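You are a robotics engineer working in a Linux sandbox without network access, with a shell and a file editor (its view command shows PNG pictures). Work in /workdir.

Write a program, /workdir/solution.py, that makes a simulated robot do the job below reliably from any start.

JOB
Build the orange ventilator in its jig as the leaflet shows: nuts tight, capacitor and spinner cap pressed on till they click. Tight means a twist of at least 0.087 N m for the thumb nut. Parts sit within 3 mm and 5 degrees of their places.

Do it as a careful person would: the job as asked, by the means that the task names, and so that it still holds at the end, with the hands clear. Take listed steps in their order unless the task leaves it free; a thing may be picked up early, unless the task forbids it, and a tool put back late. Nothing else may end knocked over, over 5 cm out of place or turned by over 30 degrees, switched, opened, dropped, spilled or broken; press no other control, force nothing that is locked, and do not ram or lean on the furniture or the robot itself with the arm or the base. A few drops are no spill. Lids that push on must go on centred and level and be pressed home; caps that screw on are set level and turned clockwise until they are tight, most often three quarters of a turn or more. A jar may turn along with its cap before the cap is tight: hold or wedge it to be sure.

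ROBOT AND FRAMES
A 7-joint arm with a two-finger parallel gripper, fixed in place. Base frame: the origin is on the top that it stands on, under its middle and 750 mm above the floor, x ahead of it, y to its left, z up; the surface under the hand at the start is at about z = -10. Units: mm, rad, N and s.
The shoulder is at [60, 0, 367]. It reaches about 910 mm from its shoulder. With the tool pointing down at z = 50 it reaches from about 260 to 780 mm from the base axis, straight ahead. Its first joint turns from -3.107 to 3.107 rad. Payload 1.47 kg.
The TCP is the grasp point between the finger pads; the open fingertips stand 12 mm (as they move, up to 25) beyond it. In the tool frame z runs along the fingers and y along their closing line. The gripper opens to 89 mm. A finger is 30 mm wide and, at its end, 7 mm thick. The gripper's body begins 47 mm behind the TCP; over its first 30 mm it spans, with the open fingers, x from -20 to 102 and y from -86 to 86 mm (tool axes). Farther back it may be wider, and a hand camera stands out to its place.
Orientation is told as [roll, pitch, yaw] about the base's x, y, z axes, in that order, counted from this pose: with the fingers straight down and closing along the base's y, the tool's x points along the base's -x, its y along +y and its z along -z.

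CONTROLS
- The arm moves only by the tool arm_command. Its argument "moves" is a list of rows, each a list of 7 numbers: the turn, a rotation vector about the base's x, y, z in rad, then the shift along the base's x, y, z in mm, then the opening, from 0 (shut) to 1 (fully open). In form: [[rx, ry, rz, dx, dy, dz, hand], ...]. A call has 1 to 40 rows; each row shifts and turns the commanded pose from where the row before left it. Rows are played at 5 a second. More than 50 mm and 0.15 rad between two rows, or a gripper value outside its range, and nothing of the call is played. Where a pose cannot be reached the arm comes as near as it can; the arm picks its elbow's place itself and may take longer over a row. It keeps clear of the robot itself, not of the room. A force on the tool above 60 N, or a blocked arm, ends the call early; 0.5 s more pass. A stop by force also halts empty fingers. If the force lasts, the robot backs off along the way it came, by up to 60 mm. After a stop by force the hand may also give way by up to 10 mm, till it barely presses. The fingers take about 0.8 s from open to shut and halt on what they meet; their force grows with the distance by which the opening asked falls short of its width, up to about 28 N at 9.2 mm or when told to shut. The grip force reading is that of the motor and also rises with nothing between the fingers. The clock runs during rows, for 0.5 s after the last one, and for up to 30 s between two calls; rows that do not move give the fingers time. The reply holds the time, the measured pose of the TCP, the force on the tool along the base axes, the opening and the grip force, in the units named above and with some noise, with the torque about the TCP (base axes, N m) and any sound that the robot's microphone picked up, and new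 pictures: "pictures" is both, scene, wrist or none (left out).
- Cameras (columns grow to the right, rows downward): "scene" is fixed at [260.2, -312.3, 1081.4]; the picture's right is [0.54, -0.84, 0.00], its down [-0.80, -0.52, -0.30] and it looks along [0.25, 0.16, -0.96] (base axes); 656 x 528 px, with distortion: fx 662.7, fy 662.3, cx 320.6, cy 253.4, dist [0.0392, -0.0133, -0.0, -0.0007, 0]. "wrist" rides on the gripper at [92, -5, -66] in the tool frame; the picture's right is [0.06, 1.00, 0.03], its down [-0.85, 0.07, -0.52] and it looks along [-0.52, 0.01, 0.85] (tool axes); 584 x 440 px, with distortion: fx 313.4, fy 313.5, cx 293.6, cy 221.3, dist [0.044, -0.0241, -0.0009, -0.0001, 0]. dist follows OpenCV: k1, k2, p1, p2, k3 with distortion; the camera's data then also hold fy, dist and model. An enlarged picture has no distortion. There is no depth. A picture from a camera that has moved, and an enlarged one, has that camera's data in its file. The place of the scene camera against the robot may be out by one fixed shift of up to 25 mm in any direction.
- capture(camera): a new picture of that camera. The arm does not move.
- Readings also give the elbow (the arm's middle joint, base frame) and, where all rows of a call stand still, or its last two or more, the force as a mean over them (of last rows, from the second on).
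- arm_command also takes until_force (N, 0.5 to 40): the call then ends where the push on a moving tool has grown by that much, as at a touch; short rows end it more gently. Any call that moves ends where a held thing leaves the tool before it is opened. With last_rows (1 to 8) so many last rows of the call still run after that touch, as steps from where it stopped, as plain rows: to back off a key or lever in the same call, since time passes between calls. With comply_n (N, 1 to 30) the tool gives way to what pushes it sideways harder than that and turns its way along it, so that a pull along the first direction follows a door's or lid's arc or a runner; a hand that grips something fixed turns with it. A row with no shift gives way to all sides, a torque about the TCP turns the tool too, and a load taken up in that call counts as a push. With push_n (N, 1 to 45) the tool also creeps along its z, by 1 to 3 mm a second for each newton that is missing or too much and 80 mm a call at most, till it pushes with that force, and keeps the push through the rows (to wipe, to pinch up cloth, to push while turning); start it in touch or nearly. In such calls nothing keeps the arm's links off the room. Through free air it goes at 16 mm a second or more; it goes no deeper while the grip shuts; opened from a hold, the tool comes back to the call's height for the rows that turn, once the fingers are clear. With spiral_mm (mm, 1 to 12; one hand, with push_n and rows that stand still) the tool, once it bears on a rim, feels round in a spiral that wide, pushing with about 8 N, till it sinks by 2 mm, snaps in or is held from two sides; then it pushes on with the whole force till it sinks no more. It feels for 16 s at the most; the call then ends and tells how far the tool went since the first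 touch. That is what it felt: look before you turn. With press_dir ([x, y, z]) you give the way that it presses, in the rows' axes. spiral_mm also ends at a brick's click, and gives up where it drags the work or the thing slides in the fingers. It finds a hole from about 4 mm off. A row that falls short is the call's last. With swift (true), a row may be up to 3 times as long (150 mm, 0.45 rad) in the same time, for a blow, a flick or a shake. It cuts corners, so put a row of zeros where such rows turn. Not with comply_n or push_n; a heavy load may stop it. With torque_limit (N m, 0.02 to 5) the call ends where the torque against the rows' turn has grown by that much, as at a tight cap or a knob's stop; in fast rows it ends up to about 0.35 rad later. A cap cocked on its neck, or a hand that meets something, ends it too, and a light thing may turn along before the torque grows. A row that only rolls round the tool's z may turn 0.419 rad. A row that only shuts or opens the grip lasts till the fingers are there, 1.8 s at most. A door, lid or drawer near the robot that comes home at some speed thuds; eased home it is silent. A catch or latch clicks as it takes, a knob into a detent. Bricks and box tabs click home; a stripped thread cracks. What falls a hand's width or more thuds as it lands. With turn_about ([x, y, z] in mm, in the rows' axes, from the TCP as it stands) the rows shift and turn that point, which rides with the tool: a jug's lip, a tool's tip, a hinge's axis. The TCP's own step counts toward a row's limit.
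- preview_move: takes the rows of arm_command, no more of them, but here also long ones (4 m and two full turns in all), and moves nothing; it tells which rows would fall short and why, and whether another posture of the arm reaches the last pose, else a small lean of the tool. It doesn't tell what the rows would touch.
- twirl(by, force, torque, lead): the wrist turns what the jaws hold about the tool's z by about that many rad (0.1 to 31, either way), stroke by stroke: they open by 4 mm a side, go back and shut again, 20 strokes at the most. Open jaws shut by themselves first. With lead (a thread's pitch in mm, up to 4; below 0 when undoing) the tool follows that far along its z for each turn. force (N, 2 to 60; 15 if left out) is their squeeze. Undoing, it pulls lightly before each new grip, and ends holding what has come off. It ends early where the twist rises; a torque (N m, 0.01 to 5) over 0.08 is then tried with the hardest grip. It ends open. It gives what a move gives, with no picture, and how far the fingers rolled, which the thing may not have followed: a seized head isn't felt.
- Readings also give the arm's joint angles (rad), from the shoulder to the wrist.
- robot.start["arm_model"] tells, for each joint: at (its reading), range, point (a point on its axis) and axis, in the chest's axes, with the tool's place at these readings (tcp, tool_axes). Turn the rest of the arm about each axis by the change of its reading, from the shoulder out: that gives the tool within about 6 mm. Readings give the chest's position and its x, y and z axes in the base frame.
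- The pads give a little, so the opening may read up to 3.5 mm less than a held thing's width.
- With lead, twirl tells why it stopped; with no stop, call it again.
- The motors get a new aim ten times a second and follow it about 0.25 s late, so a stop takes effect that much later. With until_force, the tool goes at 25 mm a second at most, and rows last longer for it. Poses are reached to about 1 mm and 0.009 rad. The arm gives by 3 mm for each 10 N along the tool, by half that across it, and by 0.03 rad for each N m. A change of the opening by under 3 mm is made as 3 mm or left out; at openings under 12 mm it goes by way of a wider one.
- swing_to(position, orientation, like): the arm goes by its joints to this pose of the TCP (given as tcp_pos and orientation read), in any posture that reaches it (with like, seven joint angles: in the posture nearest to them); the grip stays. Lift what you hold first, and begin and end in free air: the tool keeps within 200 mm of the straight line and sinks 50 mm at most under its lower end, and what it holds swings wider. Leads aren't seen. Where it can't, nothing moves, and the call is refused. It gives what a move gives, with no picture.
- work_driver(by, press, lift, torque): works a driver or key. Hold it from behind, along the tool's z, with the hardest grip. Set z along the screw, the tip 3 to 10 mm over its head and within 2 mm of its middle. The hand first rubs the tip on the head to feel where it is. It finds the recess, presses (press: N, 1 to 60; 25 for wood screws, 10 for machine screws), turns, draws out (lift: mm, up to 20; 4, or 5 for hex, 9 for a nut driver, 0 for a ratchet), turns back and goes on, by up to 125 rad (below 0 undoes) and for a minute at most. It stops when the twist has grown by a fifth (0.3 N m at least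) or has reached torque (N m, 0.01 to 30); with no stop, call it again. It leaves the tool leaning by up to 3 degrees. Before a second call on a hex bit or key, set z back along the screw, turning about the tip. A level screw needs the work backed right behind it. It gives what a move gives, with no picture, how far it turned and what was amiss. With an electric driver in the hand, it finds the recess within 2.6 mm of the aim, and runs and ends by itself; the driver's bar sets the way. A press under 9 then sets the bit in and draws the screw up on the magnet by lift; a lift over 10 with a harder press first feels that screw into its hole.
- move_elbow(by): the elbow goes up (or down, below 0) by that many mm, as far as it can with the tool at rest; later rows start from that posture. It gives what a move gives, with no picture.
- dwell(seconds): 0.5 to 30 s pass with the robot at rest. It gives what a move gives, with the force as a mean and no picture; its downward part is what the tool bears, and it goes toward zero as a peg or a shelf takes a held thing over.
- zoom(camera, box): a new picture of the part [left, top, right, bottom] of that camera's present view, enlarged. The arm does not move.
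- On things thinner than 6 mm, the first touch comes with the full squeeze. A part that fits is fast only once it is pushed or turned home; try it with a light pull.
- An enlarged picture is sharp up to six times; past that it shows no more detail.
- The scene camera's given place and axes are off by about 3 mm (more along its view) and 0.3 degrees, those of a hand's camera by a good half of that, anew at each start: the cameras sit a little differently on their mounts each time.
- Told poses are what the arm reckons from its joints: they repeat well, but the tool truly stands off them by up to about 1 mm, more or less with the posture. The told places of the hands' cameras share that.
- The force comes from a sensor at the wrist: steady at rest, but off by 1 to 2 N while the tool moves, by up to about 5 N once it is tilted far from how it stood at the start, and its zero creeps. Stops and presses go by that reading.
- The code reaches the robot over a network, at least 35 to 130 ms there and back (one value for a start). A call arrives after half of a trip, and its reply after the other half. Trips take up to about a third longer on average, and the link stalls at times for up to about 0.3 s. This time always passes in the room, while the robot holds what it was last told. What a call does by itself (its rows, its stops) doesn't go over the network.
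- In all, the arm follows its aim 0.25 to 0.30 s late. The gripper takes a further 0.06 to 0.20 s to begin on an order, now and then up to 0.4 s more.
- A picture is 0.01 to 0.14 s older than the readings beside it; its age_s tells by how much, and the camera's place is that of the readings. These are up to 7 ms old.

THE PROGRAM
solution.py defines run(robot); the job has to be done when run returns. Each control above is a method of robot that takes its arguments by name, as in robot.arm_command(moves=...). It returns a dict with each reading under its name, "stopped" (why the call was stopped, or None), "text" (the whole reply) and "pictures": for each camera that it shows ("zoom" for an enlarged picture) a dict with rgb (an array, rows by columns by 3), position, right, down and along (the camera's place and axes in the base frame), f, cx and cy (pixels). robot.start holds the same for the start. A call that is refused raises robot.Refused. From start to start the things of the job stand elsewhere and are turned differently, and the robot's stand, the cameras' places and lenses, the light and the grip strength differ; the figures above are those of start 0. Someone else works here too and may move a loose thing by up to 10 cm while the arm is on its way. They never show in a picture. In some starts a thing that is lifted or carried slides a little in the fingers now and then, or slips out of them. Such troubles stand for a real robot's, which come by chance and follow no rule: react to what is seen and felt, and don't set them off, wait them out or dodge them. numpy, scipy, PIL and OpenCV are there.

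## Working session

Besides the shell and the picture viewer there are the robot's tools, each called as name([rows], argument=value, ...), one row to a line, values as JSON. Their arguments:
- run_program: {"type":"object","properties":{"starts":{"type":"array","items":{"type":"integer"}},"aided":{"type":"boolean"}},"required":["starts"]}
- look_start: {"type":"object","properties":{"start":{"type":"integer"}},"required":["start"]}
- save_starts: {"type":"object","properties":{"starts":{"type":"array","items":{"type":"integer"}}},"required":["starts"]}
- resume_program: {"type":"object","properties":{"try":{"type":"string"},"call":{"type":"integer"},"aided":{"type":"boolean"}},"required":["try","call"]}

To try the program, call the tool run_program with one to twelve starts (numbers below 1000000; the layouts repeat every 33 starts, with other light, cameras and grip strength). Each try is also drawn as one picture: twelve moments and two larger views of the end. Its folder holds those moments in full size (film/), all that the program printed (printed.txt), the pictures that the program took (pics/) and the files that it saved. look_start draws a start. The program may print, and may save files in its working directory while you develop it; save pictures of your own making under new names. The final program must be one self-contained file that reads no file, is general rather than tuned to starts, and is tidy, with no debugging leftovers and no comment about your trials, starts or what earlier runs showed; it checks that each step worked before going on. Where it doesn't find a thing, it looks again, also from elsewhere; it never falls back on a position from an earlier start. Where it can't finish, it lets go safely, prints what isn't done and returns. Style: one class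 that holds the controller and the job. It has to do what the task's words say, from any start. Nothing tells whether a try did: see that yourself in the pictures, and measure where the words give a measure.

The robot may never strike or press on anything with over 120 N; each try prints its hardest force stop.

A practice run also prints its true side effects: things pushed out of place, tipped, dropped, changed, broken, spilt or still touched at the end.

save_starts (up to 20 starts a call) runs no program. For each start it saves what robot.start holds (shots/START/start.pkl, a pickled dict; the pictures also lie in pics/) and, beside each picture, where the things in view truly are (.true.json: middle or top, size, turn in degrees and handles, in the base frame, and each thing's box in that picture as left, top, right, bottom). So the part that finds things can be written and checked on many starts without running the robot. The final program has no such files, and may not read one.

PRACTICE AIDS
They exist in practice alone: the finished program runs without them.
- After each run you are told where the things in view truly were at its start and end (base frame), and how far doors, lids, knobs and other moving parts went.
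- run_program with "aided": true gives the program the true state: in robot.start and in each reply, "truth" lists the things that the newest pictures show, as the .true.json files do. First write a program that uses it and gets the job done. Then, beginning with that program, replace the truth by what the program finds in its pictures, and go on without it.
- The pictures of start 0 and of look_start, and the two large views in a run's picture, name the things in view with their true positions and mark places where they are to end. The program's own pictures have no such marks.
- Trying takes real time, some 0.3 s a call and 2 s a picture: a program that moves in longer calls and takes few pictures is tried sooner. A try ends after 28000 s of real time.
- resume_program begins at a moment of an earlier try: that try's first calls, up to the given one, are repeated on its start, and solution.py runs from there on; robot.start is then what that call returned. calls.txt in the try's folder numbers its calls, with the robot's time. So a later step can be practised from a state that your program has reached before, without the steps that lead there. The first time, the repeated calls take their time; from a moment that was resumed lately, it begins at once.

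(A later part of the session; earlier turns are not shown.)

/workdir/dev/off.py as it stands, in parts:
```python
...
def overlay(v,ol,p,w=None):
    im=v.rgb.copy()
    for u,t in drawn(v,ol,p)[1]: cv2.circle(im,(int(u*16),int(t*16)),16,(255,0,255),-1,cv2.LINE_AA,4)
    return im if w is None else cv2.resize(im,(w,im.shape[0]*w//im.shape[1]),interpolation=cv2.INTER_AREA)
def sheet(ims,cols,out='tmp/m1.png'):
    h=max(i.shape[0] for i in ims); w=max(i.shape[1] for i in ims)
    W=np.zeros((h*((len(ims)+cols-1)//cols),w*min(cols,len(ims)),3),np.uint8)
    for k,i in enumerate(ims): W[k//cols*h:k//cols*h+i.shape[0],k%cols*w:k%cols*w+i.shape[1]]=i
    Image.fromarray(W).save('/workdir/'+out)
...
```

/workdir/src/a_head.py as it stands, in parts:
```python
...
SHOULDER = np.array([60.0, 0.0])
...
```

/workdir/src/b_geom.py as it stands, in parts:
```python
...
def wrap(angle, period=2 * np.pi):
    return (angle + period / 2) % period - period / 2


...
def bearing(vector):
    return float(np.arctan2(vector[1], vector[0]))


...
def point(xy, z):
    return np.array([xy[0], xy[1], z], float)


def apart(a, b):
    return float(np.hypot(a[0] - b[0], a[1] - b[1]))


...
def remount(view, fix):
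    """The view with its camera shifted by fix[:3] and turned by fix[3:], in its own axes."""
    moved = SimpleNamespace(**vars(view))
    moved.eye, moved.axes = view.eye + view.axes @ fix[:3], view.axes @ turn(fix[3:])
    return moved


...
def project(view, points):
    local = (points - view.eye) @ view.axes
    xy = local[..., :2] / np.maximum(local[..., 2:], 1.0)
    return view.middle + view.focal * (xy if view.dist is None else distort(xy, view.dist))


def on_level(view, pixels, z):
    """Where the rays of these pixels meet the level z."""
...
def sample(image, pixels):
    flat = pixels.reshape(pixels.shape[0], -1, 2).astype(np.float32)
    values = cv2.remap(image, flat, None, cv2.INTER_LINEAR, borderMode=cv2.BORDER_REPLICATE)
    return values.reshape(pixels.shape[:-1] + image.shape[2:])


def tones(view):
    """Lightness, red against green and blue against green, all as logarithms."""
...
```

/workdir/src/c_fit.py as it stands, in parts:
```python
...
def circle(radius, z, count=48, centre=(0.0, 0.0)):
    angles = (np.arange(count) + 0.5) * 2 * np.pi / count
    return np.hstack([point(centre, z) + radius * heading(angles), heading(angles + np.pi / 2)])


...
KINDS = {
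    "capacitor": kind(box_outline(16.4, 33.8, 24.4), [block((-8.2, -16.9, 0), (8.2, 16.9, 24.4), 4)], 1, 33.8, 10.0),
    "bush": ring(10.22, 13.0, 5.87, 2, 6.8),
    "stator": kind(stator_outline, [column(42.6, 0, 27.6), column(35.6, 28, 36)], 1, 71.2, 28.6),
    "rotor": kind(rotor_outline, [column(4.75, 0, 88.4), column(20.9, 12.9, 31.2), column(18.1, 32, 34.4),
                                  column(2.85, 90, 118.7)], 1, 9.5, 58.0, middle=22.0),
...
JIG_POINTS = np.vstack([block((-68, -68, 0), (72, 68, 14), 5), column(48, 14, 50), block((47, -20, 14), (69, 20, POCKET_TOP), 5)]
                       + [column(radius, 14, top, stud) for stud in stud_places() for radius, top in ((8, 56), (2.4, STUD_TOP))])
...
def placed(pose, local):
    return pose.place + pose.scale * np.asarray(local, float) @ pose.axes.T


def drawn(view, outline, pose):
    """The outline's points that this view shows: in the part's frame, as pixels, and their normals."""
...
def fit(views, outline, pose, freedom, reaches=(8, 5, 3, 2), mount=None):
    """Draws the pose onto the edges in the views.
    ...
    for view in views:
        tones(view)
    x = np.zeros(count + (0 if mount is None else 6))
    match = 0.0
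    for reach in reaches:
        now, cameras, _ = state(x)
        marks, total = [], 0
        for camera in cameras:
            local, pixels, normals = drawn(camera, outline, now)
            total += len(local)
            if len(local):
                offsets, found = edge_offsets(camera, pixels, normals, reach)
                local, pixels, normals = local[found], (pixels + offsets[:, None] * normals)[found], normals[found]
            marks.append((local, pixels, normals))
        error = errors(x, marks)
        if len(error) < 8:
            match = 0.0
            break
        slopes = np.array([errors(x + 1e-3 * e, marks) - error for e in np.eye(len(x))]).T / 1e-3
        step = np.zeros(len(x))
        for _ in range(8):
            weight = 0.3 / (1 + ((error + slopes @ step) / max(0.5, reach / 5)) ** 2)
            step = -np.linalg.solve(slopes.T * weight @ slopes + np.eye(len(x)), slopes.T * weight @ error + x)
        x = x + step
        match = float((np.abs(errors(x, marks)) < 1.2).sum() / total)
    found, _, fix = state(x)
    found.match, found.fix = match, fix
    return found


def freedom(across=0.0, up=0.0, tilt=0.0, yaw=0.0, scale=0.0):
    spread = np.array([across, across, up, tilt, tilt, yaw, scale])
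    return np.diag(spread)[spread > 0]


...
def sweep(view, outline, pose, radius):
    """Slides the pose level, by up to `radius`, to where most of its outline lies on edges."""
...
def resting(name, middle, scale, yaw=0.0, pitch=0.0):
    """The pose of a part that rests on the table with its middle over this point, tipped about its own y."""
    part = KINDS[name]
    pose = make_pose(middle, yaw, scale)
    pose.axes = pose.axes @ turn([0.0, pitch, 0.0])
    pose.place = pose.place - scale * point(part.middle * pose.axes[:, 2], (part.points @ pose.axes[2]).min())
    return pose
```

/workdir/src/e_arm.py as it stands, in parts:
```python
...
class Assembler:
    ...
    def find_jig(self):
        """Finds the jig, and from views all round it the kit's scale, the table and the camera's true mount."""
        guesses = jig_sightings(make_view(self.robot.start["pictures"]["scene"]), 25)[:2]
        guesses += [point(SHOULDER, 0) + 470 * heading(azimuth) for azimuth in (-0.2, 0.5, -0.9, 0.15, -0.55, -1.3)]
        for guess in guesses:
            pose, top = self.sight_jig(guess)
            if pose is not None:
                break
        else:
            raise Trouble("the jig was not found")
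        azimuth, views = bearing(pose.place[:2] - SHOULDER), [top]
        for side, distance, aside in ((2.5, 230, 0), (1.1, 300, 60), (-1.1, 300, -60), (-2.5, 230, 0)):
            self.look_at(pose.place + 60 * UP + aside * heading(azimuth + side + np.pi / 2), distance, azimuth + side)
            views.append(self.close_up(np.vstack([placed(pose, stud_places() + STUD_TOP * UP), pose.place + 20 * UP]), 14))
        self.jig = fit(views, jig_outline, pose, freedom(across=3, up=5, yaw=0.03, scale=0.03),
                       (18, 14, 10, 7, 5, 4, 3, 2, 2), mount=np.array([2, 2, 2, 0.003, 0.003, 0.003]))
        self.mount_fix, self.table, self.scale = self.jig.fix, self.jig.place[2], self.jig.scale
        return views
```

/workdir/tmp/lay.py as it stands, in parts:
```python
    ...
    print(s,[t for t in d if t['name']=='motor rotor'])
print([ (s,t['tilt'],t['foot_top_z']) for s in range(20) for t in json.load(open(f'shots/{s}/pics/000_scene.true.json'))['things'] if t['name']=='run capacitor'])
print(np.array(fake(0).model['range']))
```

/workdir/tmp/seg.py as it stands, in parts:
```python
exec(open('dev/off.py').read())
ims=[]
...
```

run_program(starts=[0,2,5,8,11,13,16,18])

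```text
start 0: the program ran to its end; ended at 63 s after 70 calls; force stops 0; side effects: none; picture: runs/021_start0/film.png
truly, at the start (base frame, mm): bronze bush middle [294.0, 6.0, -3.0], turned 50.0 degrees; bronze bush middle [681.0, -26.0, -3.0], turned 5.0 degrees; wound stator middle [475.0, 120.0, 8.0], turned 86.0 degrees; motor rotor middle [261.0, -202.0, 50.0], turned -95.0 degrees; nylon spacer middle [652.0, -394.0, -4.0], turned 11.0 degrees; front shell middle [354.0, 224.0, 13.0], turned -21.0 degrees; black grommet middle [579.0, -163.0, -5.0], turned -67.0 degrees; black grommet middle [545.0, -299.0, -5.0], turned -1.0 degrees; black grommet middle [354.0, 6.0, -5.0], turned 175.0 degrees; black grommet middle [722.0, -329.0, -5.0], turned -127.0 degrees; fan impeller middle [719.0, -179.0, 1.0], turned 163.0 degrees; thumb nut middle [532.0, -201.0, -4.0], turned 122.0 degrees; thumb nut middle [426.0, 39.0, -4.0], turned 177.0 degrees; thumb nut middle [644.0, -461.0, -4.0], turned -41.0 degrees; thumb nut middle [388.0, -72.0, -4.0], turned 114.0 degrees; run capacitor middle [396.0, -21.0, -1.0], turned -69.0 degrees
truly, at the end (base frame, mm): bronze bush middle [294.0, 6.0, -3.0], turned 50.0 degrees; bronze bush middle [681.0, -26.0, -3.0], turned 5.0 degrees; wound stator middle [475.0, 120.0, 8.0], turned 86.0 degrees; motor rotor middle [261.0, -202.0, 50.0], turned -95.0 degrees; nylon spacer middle [652.0, -394.0, -4.0], turned 11.0 degrees; front shell middle [354.0, 224.0, 13.0], turned -21.0 degrees; black grommet middle [579.0, -163.0, -5.0], turned -67.0 degrees; black grommet middle [545.0, -299.0, -5.0], turned -1.0 degrees; black grommet middle [354.0, 6.0, -5.0], turned 175.0 degrees; black grommet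 middle [722.0, -329.0, -5.0], turned -127.0 degrees; fan impeller middle [719.0, -179.0, 1.0], turned 163.0 degrees; thumb nut middle [532.0, -201.0, -4.0], turned 122.0 degrees; thumb nut middle [426.0, 39.0, -4.0], turned 177.0 degrees; thumb nut middle [644.0, -461.0, -4.0], turned -41.0 degrees; thumb nut middle [388.0, -72.0, -4.0], turned 114.0 degrees; run capacitor middle [396.0, -21.0, -1.0], turned -69.0 degrees
36 34

start 2: the program ran to its end; ended at 63 s after 71 calls; force stops 0; side effects: none; picture: runs/021_start2/film.png
truly, at the start (base frame, mm): bronze bush middle [419.0, 141.0, 2.0], turned 30.0 degrees; bronze bush middle [473.0, -285.0, 2.0], turned -134.0 degrees; wound stator middle [351.0, 33.0, 13.0], turned -66.0 degrees; motor rotor middle [241.0, -191.0, 55.0], turned 177.0 degrees; nylon spacer middle [624.0, 3.0, 1.0], turned -154.0 degrees; front shell middle [477.0, 55.0, 19.0], turned -37.0 degrees; black grommet middle [571.0, -283.0, 0.0], turned -66.0 degrees; black grommet middle [526.0, 0.0, 0.0], turned -2.0 degrees; black grommet middle [313.0, -170.0, 0.0], turned 86.0 degrees; black grommet middle [398.0, -127.0, 0.0], turned 65.0 degrees; fan impeller middle [648.0, -179.0, 6.0], turned 41.0 degrees; thumb nut middle [422.0, -335.0, 1.0], turned 0.0 degrees; thumb nut middle [526.0, -284.0, 1.0], turned -122.0 degrees; thumb nut middle [728.0, -311.0, 1.0], turned -117.0 degrees; thumb nut middle [349.0, -191.0, 1.0], turned 13.0 degrees; run capacitor middle [467.0, -426.0, 4.0], turned 176.0 degrees
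truly, at the end (base frame, mm): bronze bush middle [419.0, 141.0, 2.0], turned 30.0 degrees; bronze bush middle [473.0, -285.0, 2.0], turned -134.0 degrees; wound stator middle [351.0, 33.0, 13.0], turned -66.0 degrees; motor rotor middle [241.0, -191.0, 55.0], turned 177.0 degrees; nylon spacer middle [624.0, 3.0, 1.0], turned -154.0 degrees; front shell middle [477.0, 55.0, 19.0], turned -37.0 degrees; black grommet middle [571.0, -283.0, 0.0], turned -66.0 degrees; black grommet middle [526.0, 0.0, 0.0], turned -2.0 degrees; black grommet middle [313.0, -170.0, 0.0], turned 86.0 degrees; black grommet middle [398.0, -127.0, 0.0], turned 65.0 degrees; fan impeller middle [648.0, -179.0, 6.0], turned 41.0 degrees; thumb nut middle [422.0, -335.0, 1.0], turned 0.0 degrees; thumb nut middle [526.0, -284.0, 1.0], turned -122.0 degrees; thumb nut middle [728.0, -311.0, 1.0], turned -117.0 degrees; thumb nut middle [349.0, -191.0, 1.0], turned 13.0 degrees; run capacitor middle [467.0, -426.0, 4.0], turned 176.0 degrees
39 35

start 5: the program ran to its end; ended at 61 s after 83 calls; force stops 0; side effects: none; picture: runs/021_start5/film.png
truly, at the start (base frame, mm): bronze bush middle [624.0, -392.0, 1.0], turned -141.0 degrees; bronze bush middle [301.0, -256.0, 1.0], turned 38.0 degrees; wound stator middle [505.0, 47.0, 13.0], turned 131.0 degrees; motor rotor middle [222.0, 46.0, 53.0], turned 55.0 degrees; nylon spacer middle [395.0, -232.0, 1.0], turned 28.0 degrees; front shell middle [435.0, -45.0, 18.0], turned -56.0 degrees; black grommet middle [763.0, -315.0, 0.0], turned 17.0 degrees; black grommet middle [319.0, -200.0, 0.0], turned -137.0 degrees; black grommet middle [333.0, 4.0, 0.0], turned 53.0 degrees; black grommet middle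 [434.0, -273.0, 0.0], turned 57.0 degrees; fan impeller middle [668.0, -256.0, 5.0], turned -33.0 degrees; thumb nut middle [560.0, -351.0, 1.0], turned 169.0 degrees; thumb nut middle [473.0, -520.0, 1.0], turned -98.0 degrees; thumb nut middle [555.0, -320.0, 1.0], turned 29.0 degrees; thumb nut middle [279.0, 125.0, 1.0], turned 119.0 degrees; run capacitor middle [266.0, -86.0, 3.0], turned -59.0 degrees
truly, at the end (base frame, mm): bronze bush middle [624.0, -392.0, 1.0], turned -141.0 degrees; bronze bush middle [301.0, -256.0, 1.0], turned 38.0 degrees; wound stator middle [505.0, 47.0, 13.0], turned 131.0 degrees; motor rotor middle [222.0, 46.0, 53.0], turned 55.0 degrees; nylon spacer middle [395.0, -232.0, 1.0], turned 28.0 degrees; front shell middle [435.0, -45.0, 18.0], turned -56.0 degrees; black grommet middle [763.0, -315.0, 0.0], turned 17.0 degrees; black grommet middle [319.0, -200.0, 0.0], turned -137.0 degrees; black grommet middle [333.0, 4.0, 0.0], turned 53.0 degrees; black grommet middle [434.0, -273.0, 0.0], turned 57.0 degrees; fan impeller middle [668.0, -256.0, 5.0], turned -33.0 degrees; thumb nut middle [560.0, -351.0, 1.0], turned 169.0 degrees; thumb nut middle [473.0, -520.0, 1.0], turned -98.0 degrees; thumb nut middle [555.0, -320.0, 1.0], turned 29.0 degrees; thumb nut middle [279.0, 125.0, 1.0], turned 119.0 degrees; run capacitor middle [266.0, -86.0, 3.0], turned -59.0 degrees
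48 48

start 8: the program ran to its end; ended at 55 s after 67 calls; force stops 0; side effects: none; picture: runs/021_start8/film.png
truly, at the start (base frame, mm): bronze bush middle [389.0, 134.0, 0.0], turned -103.0 degrees; bronze bush middle [648.0, 105.0, 0.0], turned -39.0 degrees; wound stator middle [358.0, 209.0, 11.0], turned -16.0 degrees; motor rotor middle [272.0, 409.0, 8.0], turned -8.0 degrees; nylon spacer middle [220.0, 180.0, -1.0], turned 128.0 degrees; front shell middle [389.0, 330.0, 17.0], turned -5.0 degrees; black grommet middle [811.0, 37.0, -2.0], turned 148.0 degrees; black grommet middle [516.0, 65.0, -2.0], turned 165.0 degrees; black grommet middle [599.0, 211.0, -2.0], turned -156.0 degrees; black grommet middle [623.0, -28.0, -2.0], turned -173.0 degrees; fan impeller middle [752.0, 269.0, 3.0], turned -14.0 degrees; thumb nut middle [717.0, -1.0, -1.0], turned -20.0 degrees; thumb nut middle [681.0, 93.0, -1.0], turned 163.0 degrees; thumb nut middle [649.0, 142.0, -1.0], turned 1.0 degrees; thumb nut middle [279.0, 56.0, -1.0], turned 28.0 degrees; run capacitor middle [457.0, 81.0, 2.0], turned -1.0 degrees
truly, at the end (base frame, mm): bronze bush middle [389.0, 134.0, 0.0], turned -103.0 degrees; bronze bush middle [648.0, 105.0, 0.0], turned -39.0 degrees; wound stator middle [358.0, 209.0, 11.0], turned -16.0 degrees; motor rotor middle [272.0, 409.0, 8.0], turned -8.0 degrees; nylon spacer middle [220.0, 180.0, -1.0], turned 128.0 degrees; front shell middle [389.0, 330.0, 17.0], turned -5.0 degrees; black grommet middle [811.0, 37.0, -2.0], turned 148.0 degrees; black grommet middle [516.0, 65.0, -2.0], turned 165.0 degrees; black grommet middle [599.0, 211.0, -2.0], turned -156.0 degrees; black grommet middle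 [623.0, -28.0, -2.0], turned -173.0 degrees; fan impeller middle [752.0, 269.0, 3.0], turned -14.0 degrees; thumb nut middle [717.0, -1.0, -1.0], turned -20.0 degrees; thumb nut middle [681.0, 93.0, -1.0], turned 163.0 degrees; thumb nut middle [649.0, 142.0, -1.0], turned 1.0 degrees; thumb nut middle [279.0, 56.0, -1.0], turned 28.0 degrees; run capacitor middle [457.0, 81.0, 2.0], turned -1.0 degrees
36 32

start 11: the program ran to its end; ended at 59 s after 73 calls; force stops 0; side effects: none; picture: runs/021_start11/film.png
truly, at the start (base frame, mm): bronze bush middle [275.0, -627.0, 3.0], turned -104.0 degrees; bronze bush middle [450.0, -116.0, 3.0], turned 32.0 degrees; wound stator middle [291.0, -207.0, 14.0], turned -139.0 degrees; motor rotor middle [462.0, -97.0, 17.0], turned -91.0 degrees; nylon spacer middle [176.0, -622.0, 2.0], turned 31.0 degrees; front shell middle [415.0, -213.0, 19.0], turned -70.0 degrees; black grommet middle [141.0, -462.0, 1.0], turned -153.0 degrees; black grommet middle [218.0, -451.0, 1.0], turned 179.0 degrees; black grommet middle [278.0, -488.0, 1.0], turned 65.0 degrees; black grommet middle [101.0, -479.0, 1.0], turned -149.0 degrees; fan impeller middle [376.0, -537.0, 7.0], turned 102.0 degrees; thumb nut middle [426.0, -399.0, 2.0], turned 50.0 degrees; thumb nut middle [18.0, -612.0, 2.0], turned -112.0 degrees; thumb nut middle [103.0, -168.0, 2.0], turned 102.0 degrees; thumb nut middle [102.0, -393.0, 2.0], turned -171.0 degrees; run capacitor middle [223.0, -71.0, 5.0], turned 89.0 degrees
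truly, at the end (base frame, mm): bronze bush middle [275.0, -627.0, 3.0], turned -104.0 degrees; bronze bush middle [450.0, -116.0, 3.0], turned 32.0 degrees; wound stator middle [291.0, -207.0, 14.0], turned -139.0 degrees; motor rotor middle [462.0, -97.0, 17.0], turned -91.0 degrees; nylon spacer middle [176.0, -622.0, 2.0], turned 31.0 degrees; front shell middle [415.0, -213.0, 19.0], turned -70.0 degrees; black grommet middle [141.0, -462.0, 1.0], turned -153.0 degrees; black grommet middle [218.0, -451.0, 1.0], turned 179.0 degrees; black grommet middle [278.0, -488.0, 1.0], turned 65.0 degrees; black grommet middle [101.0, -479.0, 1.0], turned -149.0 degrees; fan impeller middle [376.0, -537.0, 7.0], turned 102.0 degrees; thumb nut middle [426.0, -399.0, 2.0], turned 50.0 degrees; thumb nut middle [18.0, -612.0, 2.0], turned -112.0 degrees; thumb nut middle [103.0, -168.0, 2.0], turned 102.0 degrees; thumb nut middle [102.0, -393.0, 2.0], turned -171.0 degrees; run capacitor middle [223.0, -71.0, 5.0], turned 89.0 degrees
40 36

start 13: the program ran to its end; ended at 63 s after 68 calls; force stops 0; side effects: none; picture: runs/021_start13/film.png
truly, at the start (base frame, mm): bronze bush middle [616.0, -34.0, -2.0], turned 122.0 degrees; bronze bush middle [508.0, -475.0, -2.0], turned -14.0 degrees; wound stator middle [534.0, 25.0, 10.0], turned -68.0 degrees; motor rotor middle [328.0, -149.0, 53.0], turned -135.0 degrees; nylon spacer middle [364.0, -93.0, -3.0], turned 69.0 degrees; front shell middle [451.0, -61.0, 15.0], turned -48.0 degrees; black grommet middle [555.0, -273.0, -4.0], turned -70.0 degrees; black grommet middle [651.0, -148.0, -4.0], turned -78.0 degrees; black grommet middle [634.0, -202.0, -4.0], turned -107.0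 degrees; black grommet middle [483.0, -244.0, -4.0], turned -79.0 degrees; fan impeller middle [740.0, -315.0, 2.0], turned 141.0 degrees; thumb nut middle [371.0, 112.0, -2.0], turned 40.0 degrees; thumb nut middle [452.0, -333.0, -2.0], turned -87.0 degrees; thumb nut middle [589.0, -336.0, -2.0], turned -157.0 degrees; thumb nut middle [397.0, -230.0, -2.0], turned 158.0 degrees; run capacitor middle [624.0, -501.0, 0.0], turned 133.0 degrees
truly, at the end (base frame, mm): bronze bush middle [616.0, -34.0, -2.0], turned 122.0 degrees; bronze bush middle [508.0, -475.0, -2.0], turned -14.0 degrees; wound stator middle [534.0, 25.0, 10.0], turned -68.0 degrees; motor rotor middle [328.0, -149.0, 53.0], turned -135.0 degrees; nylon spacer middle [364.0, -93.0, -3.0], turned 69.0 degrees; front shell middle [451.0, -61.0, 15.0], turned -48.0 degrees; black grommet middle [555.0, -273.0, -4.0], turned -70.0 degrees; black grommet middle [651.0, -148.0, -4.0], turned -78.0 degrees; black grommet middle [634.0, -202.0, -4.0], turned -107.0 degrees; black grommet middle [483.0, -244.0, -4.0], turned -79.0 degrees; fan impeller middle [740.0, -315.0, 2.0], turned 141.0 degrees; thumb nut middle [371.0, 112.0, -2.0], turned 40.0 degrees; thumb nut middle [452.0, -333.0, -2.0], turned -87.0 degrees; thumb nut middle [589.0, -336.0, -2.0], turned -157.0 degrees; thumb nut middle [397.0, -230.0, -2.0], turned 158.0 degrees; run capacitor middle [624.0, -501.0, 0.0], turned 133.0 degrees
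34 33

start 16: the program ran to its end; ended at 64 s after 70 calls; force stops 0; side effects: none; picture: runs/021_start16/film.png
truly, at the start (base frame, mm): bronze bush middle [275.0, 77.0, 1.0], turned 9.0 degrees; bronze bush middle [404.0, -232.0, 1.0], turned -151.0 degrees; wound stator middle [238.0, -52.0, 12.0], turned 136.0 degrees; motor rotor middle [361.0, -69.0, 53.0], turned -61.0 degrees; nylon spacer middle [340.0, -214.0, 0.0], turned 9.0 degrees; front shell middle [419.0, 39.0, 17.0], turned -33.0 degrees; black grommet middle [580.0, -6.0, -1.0], turned -177.0 degrees; black grommet middle [592.0, -40.0, -1.0], turned -34.0 degrees; black grommet middle [416.0, -134.0, -1.0], turned 22.0 degrees; black grommet middle [539.0, -466.0, -1.0], turned -85.0 degrees; fan impeller middle [683.0, -209.0, 5.0], turned 63.0 degrees; thumb nut middle [438.0, -264.0, 0.0], turned 33.0 degrees; thumb nut middle [424.0, -320.0, 0.0], turned 161.0 degrees; thumb nut middle [469.0, -221.0, 0.0], turned 83.0 degrees; thumb nut middle [568.0, -397.0, 0.0], turned 111.0 degrees; run capacitor middle [252.0, 232.0, 3.0], turned -172.0 degrees
truly, at the end (base frame, mm): bronze bush middle [275.0, 77.0, 1.0], turned 9.0 degrees; bronze bush middle [404.0, -232.0, 1.0], turned -151.0 degrees; wound stator middle [238.0, -52.0, 12.0], turned 136.0 degrees; motor rotor middle [361.0, -69.0, 53.0], turned -61.0 degrees; nylon spacer middle [340.0, -214.0, 0.0], turned 9.0 degrees; front shell middle [419.0, 39.0, 17.0], turned -33.0 degrees; black grommet middle [580.0, -6.0, -1.0], turned -177.0 degrees; black grommet middle [592.0, -40.0, -1.0], turned -34.0 degrees; black grommet middle [416.0, -134.0, -1.0], turned 22.0 degrees; black grommet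 middle [539.0, -466.0, -1.0], turned -85.0 degrees; fan impeller middle [683.0, -209.0, 5.0], turned 63.0 degrees; thumb nut middle [438.0, -264.0, 0.0], turned 33.0 degrees; thumb nut middle [424.0, -320.0, 0.0], turned 161.0 degrees; thumb nut middle [469.0, -221.0, 0.0], turned 83.0 degrees; thumb nut middle [568.0, -397.0, 0.0], turned 111.0 degrees; run capacitor middle [252.0, 232.0, 3.0], turned -172.0 degrees
37 34

start 18: the program ran to its end; ended at 57 s after 67 calls; force stops 0; side effects: none; picture: runs/021_start18/film.png
truly, at the start (base frame, mm): bronze bush middle [133.0, -297.0, 6.0], turned -128.0 degrees; bronze bush middle [96.0, -565.0, 6.0], turned 53.0 degrees; wound stator middle [279.0, -319.0, 17.0], turned -100.0 degrees; motor rotor middle [448.0, -197.0, 19.0], turned 85.0 degrees; nylon spacer middle [86.0, -695.0, 5.0], turned 127.0 degrees; front shell middle [392.0, -283.0, 22.0], turned -98.0 degrees; black grommet middle [136.0, -754.0, 4.0], turned 3.0 degrees; black grommet middle [456.0, -201.0, 4.0], turned -8.0 degrees; black grommet middle [408.0, -490.0, 4.0], turned -94.0 degrees; black grommet middle [183.0, -657.0, 4.0], turned 141.0 degrees; fan impeller middle [348.0, -631.0, 9.0], turned -80.0 degrees; thumb nut middle [360.0, -460.0, 5.0], turned -42.0 degrees; thumb nut middle [224.0, -162.0, 5.0], turned -141.0 degrees; thumb nut middle [193.0, -515.0, 5.0], turned 47.0 degrees; thumb nut middle [197.0, -552.0, 5.0], turned -172.0 degrees; run capacitor middle [188.0, -298.0, 8.0], turned -165.0 degrees
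truly, at the end (base frame, mm): bronze bush middle [133.0, -297.0, 6.0], turned -128.0 degrees; bronze bush middle [96.0, -565.0, 6.0], turned 53.0 degrees; wound stator middle [279.0, -319.0, 17.0], turned -100.0 degrees; motor rotor middle [448.0, -197.0, 19.0], turned 85.0 degrees; nylon spacer middle [86.0, -695.0, 5.0], turned 127.0 degrees; front shell middle [392.0, -283.0, 22.0], turned -98.0 degrees; black grommet middle [136.0, -754.0, 4.0], turned 3.0 degrees; black grommet middle [456.0, -201.0, 4.0], turned -8.0 degrees; black grommet middle [408.0, -490.0, 4.0], turned -94.0 degrees; black grommet middle [183.0, -657.0, 4.0], turned 141.0 degrees; fan impeller middle [348.0, -631.0, 9.0], turned -80.0 degrees; thumb nut middle [360.0, -460.0, 5.0], turned -42.0 degrees; thumb nut middle [224.0, -162.0, 5.0], turned -141.0 degrees; thumb nut middle [193.0, -515.0, 5.0], turned 47.0 degrees; thumb nut middle [197.0, -552.0, 5.0], turned -172.0 degrees; run capacitor middle [188.0, -298.0, 8.0], turned -165.0 degrees
34 32
```

```bash
cd /workdir && cat >> dev/off.py <<'E'
NAMES = {'bronze bush': 'bush', 'wound stator': 'stator', 'motor rotor': 'rotor', 'nylon spacer': 'spacer', 'front shell': 'front shell', 'black grommet': 'grommet', 'fan impeller': 'impeller', 'thumb nut': 'nut', 'run capacitor': 'capacitor', 'spinner cap': 'cap'}
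def truth(s):
    return [dict(t,name=NAMES[t['name']]) for t in json.load(open(f'/workdir/shots/{s}/pics/000_scene.true.json'))['things']]
def load(s,run='021'):
    return pickle.load(open(f'/workdir/runs/{run}_start{s}/data.pkl','rb'))
def patch(v,place,half,n=64):
    c=project(v,place); k=half*v.focal[0]/((place-v.eye)@v.axes[:,2])
    M=np.float32([[n/2/k,0,n/2-c[0]*n/2/k],[0,n/2/k,n/2-c[1]*n/2/k]])
    return cv2.warpAffine(cv2.GaussianBlur(v.rgb,(0,0),max(.3,k/n*.8)),M,(n,n))
E
cat > tmp/c1.py <<'E'
exec(open('dev/off.py').read())
rows=[]
for s in (0,2,5,8,11,13,16,18):
    D=load(s); T=truth(s); j=D['jig']
    print(s,'scale %.3f match %.2f'%(j.scale,j.match),'dz %.1f'%(j.place[2]-T[0]['foot_top_z'][0]),'tone',D['tone'],'uv range',np.array([(np.array(t['centre'])-j.place)@j.axes for t in T])[:,:2].min(0),np.array([(np.array(t['centre'])-j.place)@j.axes for t in T])[:,:2].max(0),'yaw-az',np.degrees(wrap(bearing(j.axes[:,0])-bearing(j.place[:2]-SHOULDER)-np.pi)).round(), 'missed',[t['name'] for t in T if min(apart(t['centre'],d['place']) for d in D['dump'])>(25 if t['size'][0]>40 else 7)])
    ims=[]
    for d in D['dump']:
        im=patch(d['crop'],d['place'],max(22,d['size']*1.3),66); cv2.putText(im,'%d'%d['size'],(1,9),0,.33,(255,255,0)); ims.append(im)
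    if s in (0,5,11,13,16,18): rows+=(ims+[np.zeros((66,66,3),np.uint8)]*48)[:48]
sheet(rows,24)
E
python3 tmp/c1.py
```

```text
0 scale 1.005 match 0.90 dz 1.9 tone [ 5.1  -0.2   0.08] uv range [-154.92 -324.19] [246.3  332.47] yaw-az 62.0 missed []
2 scale 1.004 match 0.47 dz 0.5 tone [ 4.91 -0.2  -0.04] uv range [-159.94 -222.56] [253.12 316.21] yaw-az 57.0 missed ['nut']
5 scale 0.979 match 0.74 dz -1.1 tone [ 4.8  -0.13 -0.13] uv range [-109.88 -349.18] [271.63 297.31] yaw-az 56.0 missed ['grommet', 'grommet']
8 scale 1.043 match 0.87 dz -0.1 tone [ 4.69 -0.18 -0.25] uv range [-176.22 -293.33] [224.16 308.86] yaw-az 60.0 missed ['grommet']
11 scale 1.006 match 0.82 dz 0.6 tone [ 4.97 -0.21 -0.06] uv range [-166.18 -301.9 ] [292.75 255.39] yaw-az 58.0 missed ['bush', 'impeller']
13 scale 1.030 match 0.89 dz 0.5 tone [ 4.72 -0.21 -0.07] uv range [-142.52 -324.18] [232.64 300.81] yaw-az 61.0 missed []
16 scale 0.979 match 0.88 dz 0.3 tone [ 4.6  -0.15  0.01] uv range [-113.75 -398.43] [242.71 295.88] yaw-az 56.0 missed []
18 scale 0.978 match 0.95 dz 0.9 tone [ 4.79 -0.22 -0.07] uv range [-172.17 -271.41] [196.7  320.79] yaw-az 63.0 missed []
```

View /workdir/tmp/m1.png

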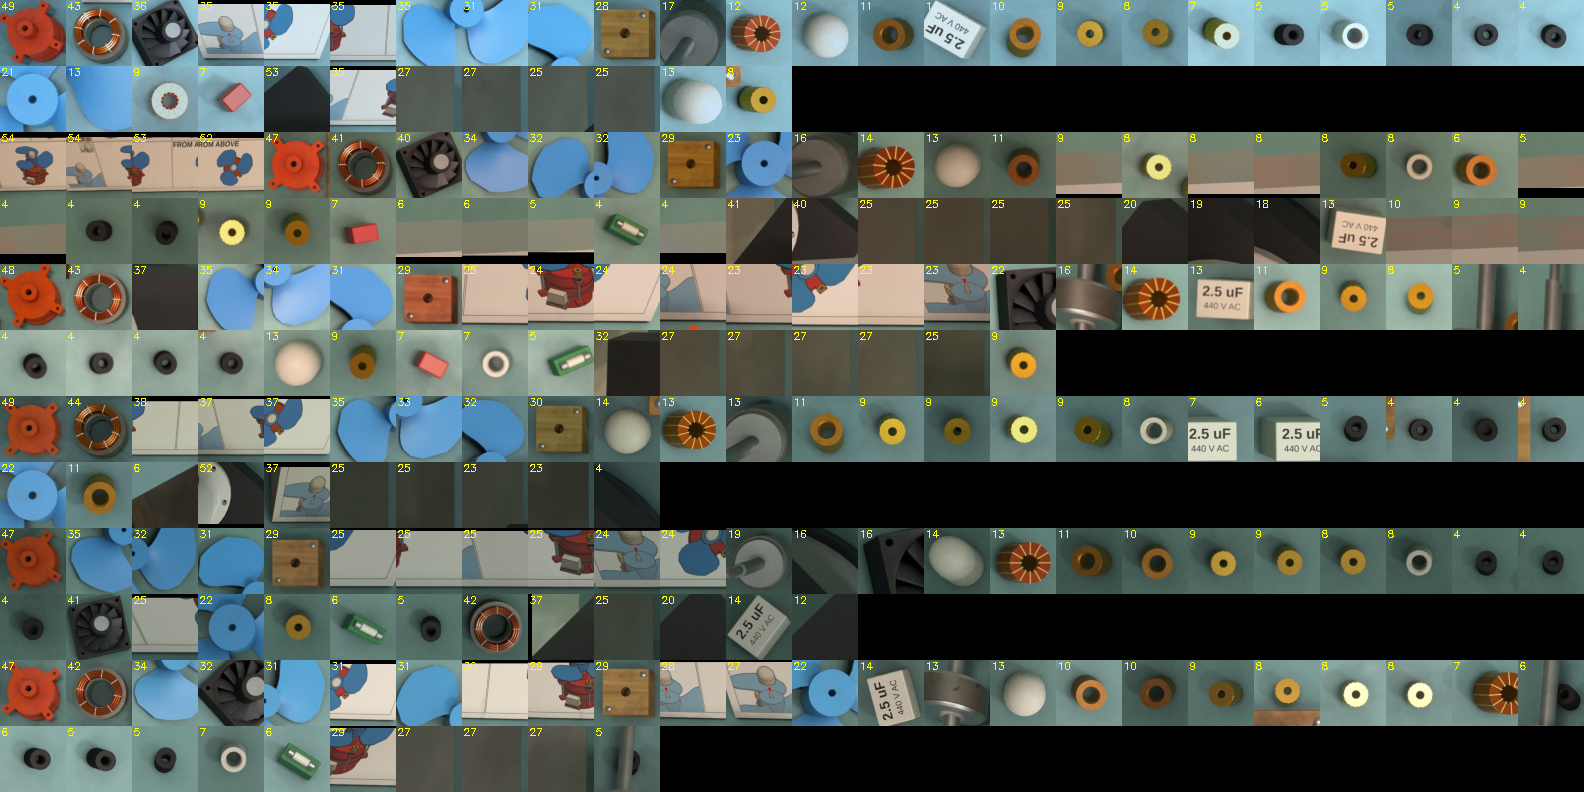

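```bash
cd /workdir && grep fit runs/021_start2/log.txt | cut -c1-150; cat > tmp/c2.py <<'E'
exec(open('dev/off.py').read())
D=load(2); j=D['jig']; print(j.fix)
sheet([overlay(remount(v,j.fix),jig_outline,j,320) for v in D['cal']],5)
E
python3 tmp/c2.py
```

```text
  fit1 sight_jig match 1.00 at [499.   -96.58  -5.65] moved [0.01 0.02 0.35] turn [0. 0. 0.] scale 1.011
  fit2 sight_jig match 0.91 at [498.73 -96.79  -4.8 ] moved [-0.28 -0.21  0.86] turn [0.   0.   0.01] scale 1.010
  fit3 find_jig match 0.47 at [496.34 -95.35  -4.53] moved [-2.38  1.45  0.26] turn [0.  0.  0.6] scale 1.004
[-3.   -0.51  1.79  0.    0.   -0.01]
```

View /workdir/tmp/m1.png

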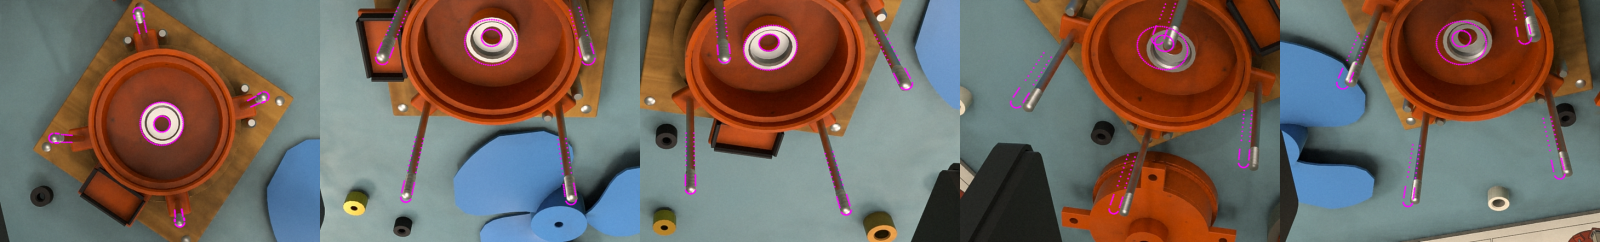

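```bash
cd /workdir && python3 - <<'E'
p='/workdir/src/c_fit.py'; s=open(p).read()
s=s.replace('''            local, pixels, normals = drawn(camera, outline, now)
            total''','''            alone = mount is not None and reach == reaches[0]
            local, pixels, normals = drawn(camera, outline, sweep(camera, outline, now, 12) if alone else now)
            total''')
s=s.replace('''        for _ in range(8):
            weight = 0.3 / (1 + ((error + slopes @ step) / max(0.5, reach / 5)) ** 2)''','''        for slack in (16, 4, 2, 1, 1, 1, 1, 1):
            weight = 0.3 / (1 + ((error + slopes @ step) / (slack * max(0.5, reach / 5))) ** 2)''')
open(p,'w').write(s)
p='/workdir/src/e_arm.py'; s=open(p).read()
s=s.replace("(18, 14, 10, 7, 5, 4, 3, 2, 2), mount","(10, 9, 7, 5, 4, 3, 2, 2), mount")
open(p,'w').write(s)
E
cat > tmp/c2.py <<'E'
exec(open('dev/off.py').read())
for s in (0,2,5,8,11,13,16,18):
    D=load(s); j=D['jig']; T=truth(s)
    p=fit(D['cal'][:1],jig_outline,sweep(D['cal'][0],jig_outline,j,8),freedom(across=2,up=5,yaw=.03,scale=.03),(9,6,4,3,2))
    k=fit(D['cal'],jig_outline,p,freedom(across=3,up=5,yaw=0.03,scale=0.03),(10,9,7,5,4,3,2,2),mount=np.array([2,2,2,.003,.003,.003]))
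    print(s,'%.2f -> %.2f'%(j.match,k.match),k.place-j.place,'dz %.1f'%(k.place[2]-T[0]['foot_top_z'][0]),'%.3f'%k.scale,k.fix[:3],k.fix[3:]*1e3)
E
python3 tmp/c2.py
cat > tmp/c3.py <<'E'
exec(open('dev/off.py').read())
import time
Q=np.pi/2
def hyps(name,place,table,scale):
    m=point(place,table)
    if name=='capacitor': return [resting(name,m,scale,y,p) for p in (-Q,0) for y in np.arange(18)*np.pi/18]
    if name=='front shell': return [resting(name,m,scale,y) for y in np.arange(18)*Q/18]
    if name=='impeller': return [resting(name,m,scale,y) for y in np.arange(24)*2*np.pi/3/24]
    if name=='rotor': return [resting(name,m,scale)]+[resting(name,m,scale,y,p) for p in (Q,Q+.21) for y in np.arange(72)*np.pi/36]
    return [resting(name,m,scale)]
out=[]
for s in (0,5,8,11,13,16,18):
    D=load(s); j=D['jig']; T=truth(s); t0=time.time()
    for d in D['dump']:
        v=d['crop']; lab=[t['name'] for t in T if apart(t['centre'],d['place'])<(9 if t['size'][0]<30 else 30)]
        names=['bush','spacer','grommet','nut','cap','capacitor','rotor'] if d['size']<23 else ['stator','front shell'] if d['size']>35 else []
        R={}
        for n in names:
            k=KINDS[n]; place=on_level(d['view'],project(d['view'],d['place']),j.place[2]+(k.middle if n!='rotor' else 25))
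            P=[sweep(v,k.outline,p,12 if k.radius>15 else 6) for p in hyps(n,place,j.place[2],j.scale)]
            p=max(P,key=lambda p:p.match); sm=p.match
            p=fit([v],k.outline,p,freedom(across=2,yaw=.05,scale=.01),(5,3,2))
            R[n]=(p,sm)
        if R:
            n=max(R,key=lambda n:R[n][0].match); out.append((s,lab,d,R,n))
    print(s,time.time()-t0)
for o in out: o[2]['crop'].edges={}; o[2]['crop'].tones=None
pickle.dump(out,open('tmp/cls.pkl','wb'))
from collections import defaultdict
G=defaultdict(list)
for s,lab,d,R,n in out:
    second=sorted(r[0].match for r in R.values())[-2]
    G[(lab[0] if lab else '-',n)].append('%.2f/%.2f'%(R[n][0].match,second))
for k in sorted(G): print(k,' '.join(G[k]))
E
python3 tmp/c3.py
```

```text
0 0.90 -> 0.90 [-0.  0. -0.] dz 1.9 1.005 [ 0.92  1.51 -1.74] [-2.15 -0.59 -1.26]
2 0.47 -> 0.83 [-2.37  0.61  0.67] dz 1.1 1.007 [-3.06 -1.78 -0.37] [-2.75 -5.95  0.18]
5 0.74 -> 0.73 [ 0.   -0.   -0.02] dz -1.1 0.979 [ 0.04 -0.99  2.55] [-3.18 -2.6   2.41]
8 0.87 -> 0.87 [-0.01  0.   -0.03] dz -0.1 1.042 [-2.37 -0.24  0.47] [ 0.29 -0.54 -0.27]
11 0.82 -> 0.83 [ 0.02  0.01 -0.05] dz 0.5 1.006 [-0.93 -0.03 -1.44] [-3.26  1.8  -6.43]
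13 0.89 -> 0.89 [ 0.01  0.   -0.03] dz 0.5 1.030 [-0.52 -0.09  1.64] [ 0.82  1.94 -0.3 ]
16 0.88 -> 0.88 [-0.   -0.    0.02] dz 0.3 0.979 [-1.75 -0.85  3.  ] [ 1.1   2.64 -2.85]
18 0.95 -> 0.95 [-0.    0.    0.03] dz 1.0 0.978 [-3.19 -0.73  0.66] [-1.79  0.91 -2.96]
0 8.072649955749512
5 12.290883779525757
8 8.045098304748535
11 7.544009685516357
13 7.4174017906188965
16 7.241922616958618
18 5.671636343002319
('-', 'bush') 0.56/0.46 0.51/0.44 0.54/0.48 0.53/0.48
('-', 'cap') 1.00/0.28 0.22/0.21 1.00/0.23 0.65/0.47 1.00/0.18 0.22/0.17 0.53/0.45 0.97/0.20 1.00/0.22 1.00/0.20 0.94/0.22 0.92/0.28 1.00/0.17 0.44/0.44 1.00/0.25
('-', 'capacitor') 0.21/0.18 0.24/0.20 0.34/0.12 0.31/0.23 0.52/0.47 0.41/0.35 0.27/0.23 0.37/0.24 0.39/0.34 0.65/0.60 0.49/0.39
('-', 'front shell') 0.22/0.19 0.33/0.30 0.17/0.15 0.07/0.00 0.14/0.13 0.18/0.18 0.12/0.10 0.09/0.08 0.13/0.06 0.17/0.10
('-', 'grommet') 0.44/0.43 0.58/0.53 0.49/0.39 0.45/0.37
('-', 'nut') 0.37/0.30 0.45/0.44
('-', 'rotor') 0.22/0.15 0.18/0.15 0.21/0.15 0.19/0.18 0.20/0.18 0.22/0.15 0.23/0.15 0.18/0.16 0.18/0.17 0.18/0.16
('-', 'spacer') 0.44/0.43 0.42/0.37
('-', 'stator') 0.28/0.21 0.17/0.15 0.26/0.20 0.18/0.09 0.20/0.16 0.22/0.18 0.18/0.14 0.19/0.18 0.32/0.23 0.11/0.06 0.34/0.14 0.10/0.08 0.23/0.20 0.17/0.09 0.08/0.07 0.12/0.10 0.15/0.13 0.18/0.17 0.14/0.09 0.18/0.08 0.22/0.12 0.46/0.36 0.25/0.13
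('bush', 'bush') 0.77/0.46 0.87/0.41 0.74/0.43 0.83/0.36 0.88/0.41 0.83/0.43 0.69/0.41 0.83/0.43 0.89/0.41 0.83/0.54 0.87/0.54 0.92/0.39 0.88/0.37
('capacitor', 'capacitor') 0.97/0.40 0.93/0.37 1.00/0.43 0.87/0.38 0.99/0.36 0.99/0.37 1.00/0.42 0.99/0.36
('front shell', 'front shell') 0.90/0.82 0.72/0.64 0.89/0.77 0.77/0.73 0.80/0.69 0.92/0.78
('front shell', 'stator') 0.86/0.81
('grommet', 'grommet') 0.87/0.26 0.92/0.39 0.98/0.47 0.96/0.37 0.83/0.31 0.89/0.39 0.92/0.38 0.87/0.28 0.96/0.45 0.83/0.33 0.87/0.39 0.85/0.42 0.95/0.34 0.96/0.49 0.98/0.41 0.90/0.47 0.97/0.49 0.93/0.53 0.92/0.50 0.93/0.51 0.88/0.46 0.93/0.35 0.88/0.32 0.95/0.48
('impeller', 'cap') 0.27/0.24
('impeller', 'capacitor') 0.33/0.19 0.29/0.28
('impeller', 'rotor') 0.36/0.32
('nut', 'nut') 0.90/0.62 0.91/0.67 0.91/0.67 0.90/0.61 0.96/0.63 0.74/0.61 0.93/0.62 0.84/0.58 0.97/0.63 0.97/0.63 0.86/0.61 0.88/0.63 0.70/0.61 0.83/0.58 0.74/0.58 0.75/0.65 0.86/0.64 0.92/0.63 0.97/0.61 0.81/0.61 0.81/0.63 0.92/0.64 0.85/0.64 0.82/0.68 0.91/0.57 0.96/0.61 0.93/0.61 0.94/0.66
('rotor', 'capacitor') 0.32/0.31
('rotor', 'grommet') 0.32/0.24 0.30/0.23 0.52/0.43
('rotor', 'rotor') 0.90/0.43 0.84/0.36 0.81/0.47 0.76/0.33 0.75/0.37 0.87/0.32 0.91/0.44 0.79/0.43
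('rotor', 'spacer') 0.27/0.27 0.45/0.37
('spacer', 'nut') 0.77/0.74 0.85/0.84
('spacer', 'spacer') 0.83/0.74 0.82/0.76 0.79/0.69 0.82/0.77 0.87/0.80
('stator', 'stator') 0.90/0.31 0.92/0.29 0.92/0.27 0.92/0.26 0.91/0.30 0.97/0.39 1.00/0.25
```

```bash
cd /workdir && cat > tmp/c4.py <<'E'
exec(open('dev/off.py').read())
out=pickle.load(open('tmp/cls.pkl','rb'))
from collections import defaultdict
G=defaultdict(list); TT={s:load(s)['tone'] for s in (0,5,8,11,13,16,18)}
for s,lab,d,R,n in out:
    n=lab[0] if lab and lab[0] in R else n; p=R[n][0]
    if p.match<.55: continue
    P=placed(p,KINDS[n].points); P=P[P[:,2]>=np.percentile(P[:,2],60)-.01]
    t=np.median(sample(tones(d['crop']),project(d['crop'],P)),0); t[0]-=TT[s][0]
    G[(lab[0] if lab else '-',n)].append(t)
for k in sorted(G): print(k,len(G[k]),np.min(G[k],0),np.max(G[k],0))
for s in TT:
    D=load(s); t=[t for t in truth(s) if t['name']=='impeller'][0]
    print(s,np.array([np.median(sample(tones(d['view']),project(d['view'],d['place']+circle(8,0,12)[:,:3])),0)-[TT[s][0],0,0] for d in D['dump'] if apart(d['place'],t['centre'])<70 and d['size']>20]).mean(0),TT[s])
ims=[]
for s in (0,8):
    D=load(s); j=D['jig']
    for v in D['cal'][:2]:
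        v=remount(v,j.fix); im=v.rgb.copy()
        for u in project(v,placed(j,JIG_POINTS)): cv2.circle(im,(int(u[0]),int(u[1])),1,(0,255,255),-1)
        ims.append(cv2.resize(im,None,fx=.68,fy=.68,interpolation=cv2.INTER_AREA))
for s in (0,11,8,16):
    D=load(s); j=D['jig']; im=np.zeros(D['bare'].shape+(3,),np.uint8); im[D['seen']]=60; im[D['bare']]=(0,90,60)
    L=(D['clutter']-j.place)@j.axes; L=L[np.argsort(L[:,2])]
    for x,y,z in L: cv2.circle(im,(int((x+640)/2),int((y+640)/2)),1,(int(min(255,60+z)),int(min(255,z*.8)),80),-1)
    ims.append(cv2.resize(im,(397,397),interpolation=cv2.INTER_AREA)); print(len(L))
sheet(ims,4)
E
python3 tmp/c4.py
```

```text
('-', 'bush') 1 [-0.5   0.6  -0.37] [-0.5   0.6  -0.37]
('-', 'cap') 11 [-0.67 -0.09 -0.7 ] [0.62 0.54 0.03]
('-', 'capacitor') 1 [-0.74 -0.04 -0.03] [-0.74 -0.04 -0.03]
('-', 'grommet') 1 [-0.28  0.34 -0.53] [-0.28  0.34 -0.53]
('bush', 'bush') 13 [-0.71  0.19 -0.68] [ 0.23  0.41 -0.4 ]
('capacitor', 'capacitor') 8 [ 0.19 -0.08 -0.15] [0.48 0.13 0.01]
('front shell', 'front shell') 7 [-0.68  0.8  -0.95] [-0.23  1.02 -0.34]
('grommet', 'grommet') 24 [-1.06 -0.14 -0.14] [-0.7   0.04  0.06]
('nut', 'nut') 28 [-0.79 -0.1  -0.95] [ 0.4   0.23 -0.06]
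('rotor', 'rotor') 8 [-0.53 -0.17 -0.17] [-0.17  0.09  0.01]
('spacer', 'spacer') 7 [-0.02 -0.13 -0.17] [0.16 0.05 0.01]
('stator', 'stator') 7 [-0.62  0.09 -0.28] [-0.45  0.25 -0.11]
0 [ 0.1  -0.39  0.28] [ 5.1  -0.2   0.08]
5 [ 0.25 -0.36  0.25] [ 4.8  -0.13 -0.13]
8 [ 0.22 -0.49  0.15] [ 4.69 -0.18 -0.25]
11 [ 0.19 -0.42  0.26] [ 4.97 -0.21 -0.06]
13 [ 0.27 -0.46  0.17] [ 4.72 -0.21 -0.07]
16 [ 0.21 -0.44  0.39] [ 4.6  -0.15  0.01]
18 [ 0.18 -0.48  0.21] [ 4.79 -0.22 -0.07]
20786
18367
22287
17835
```

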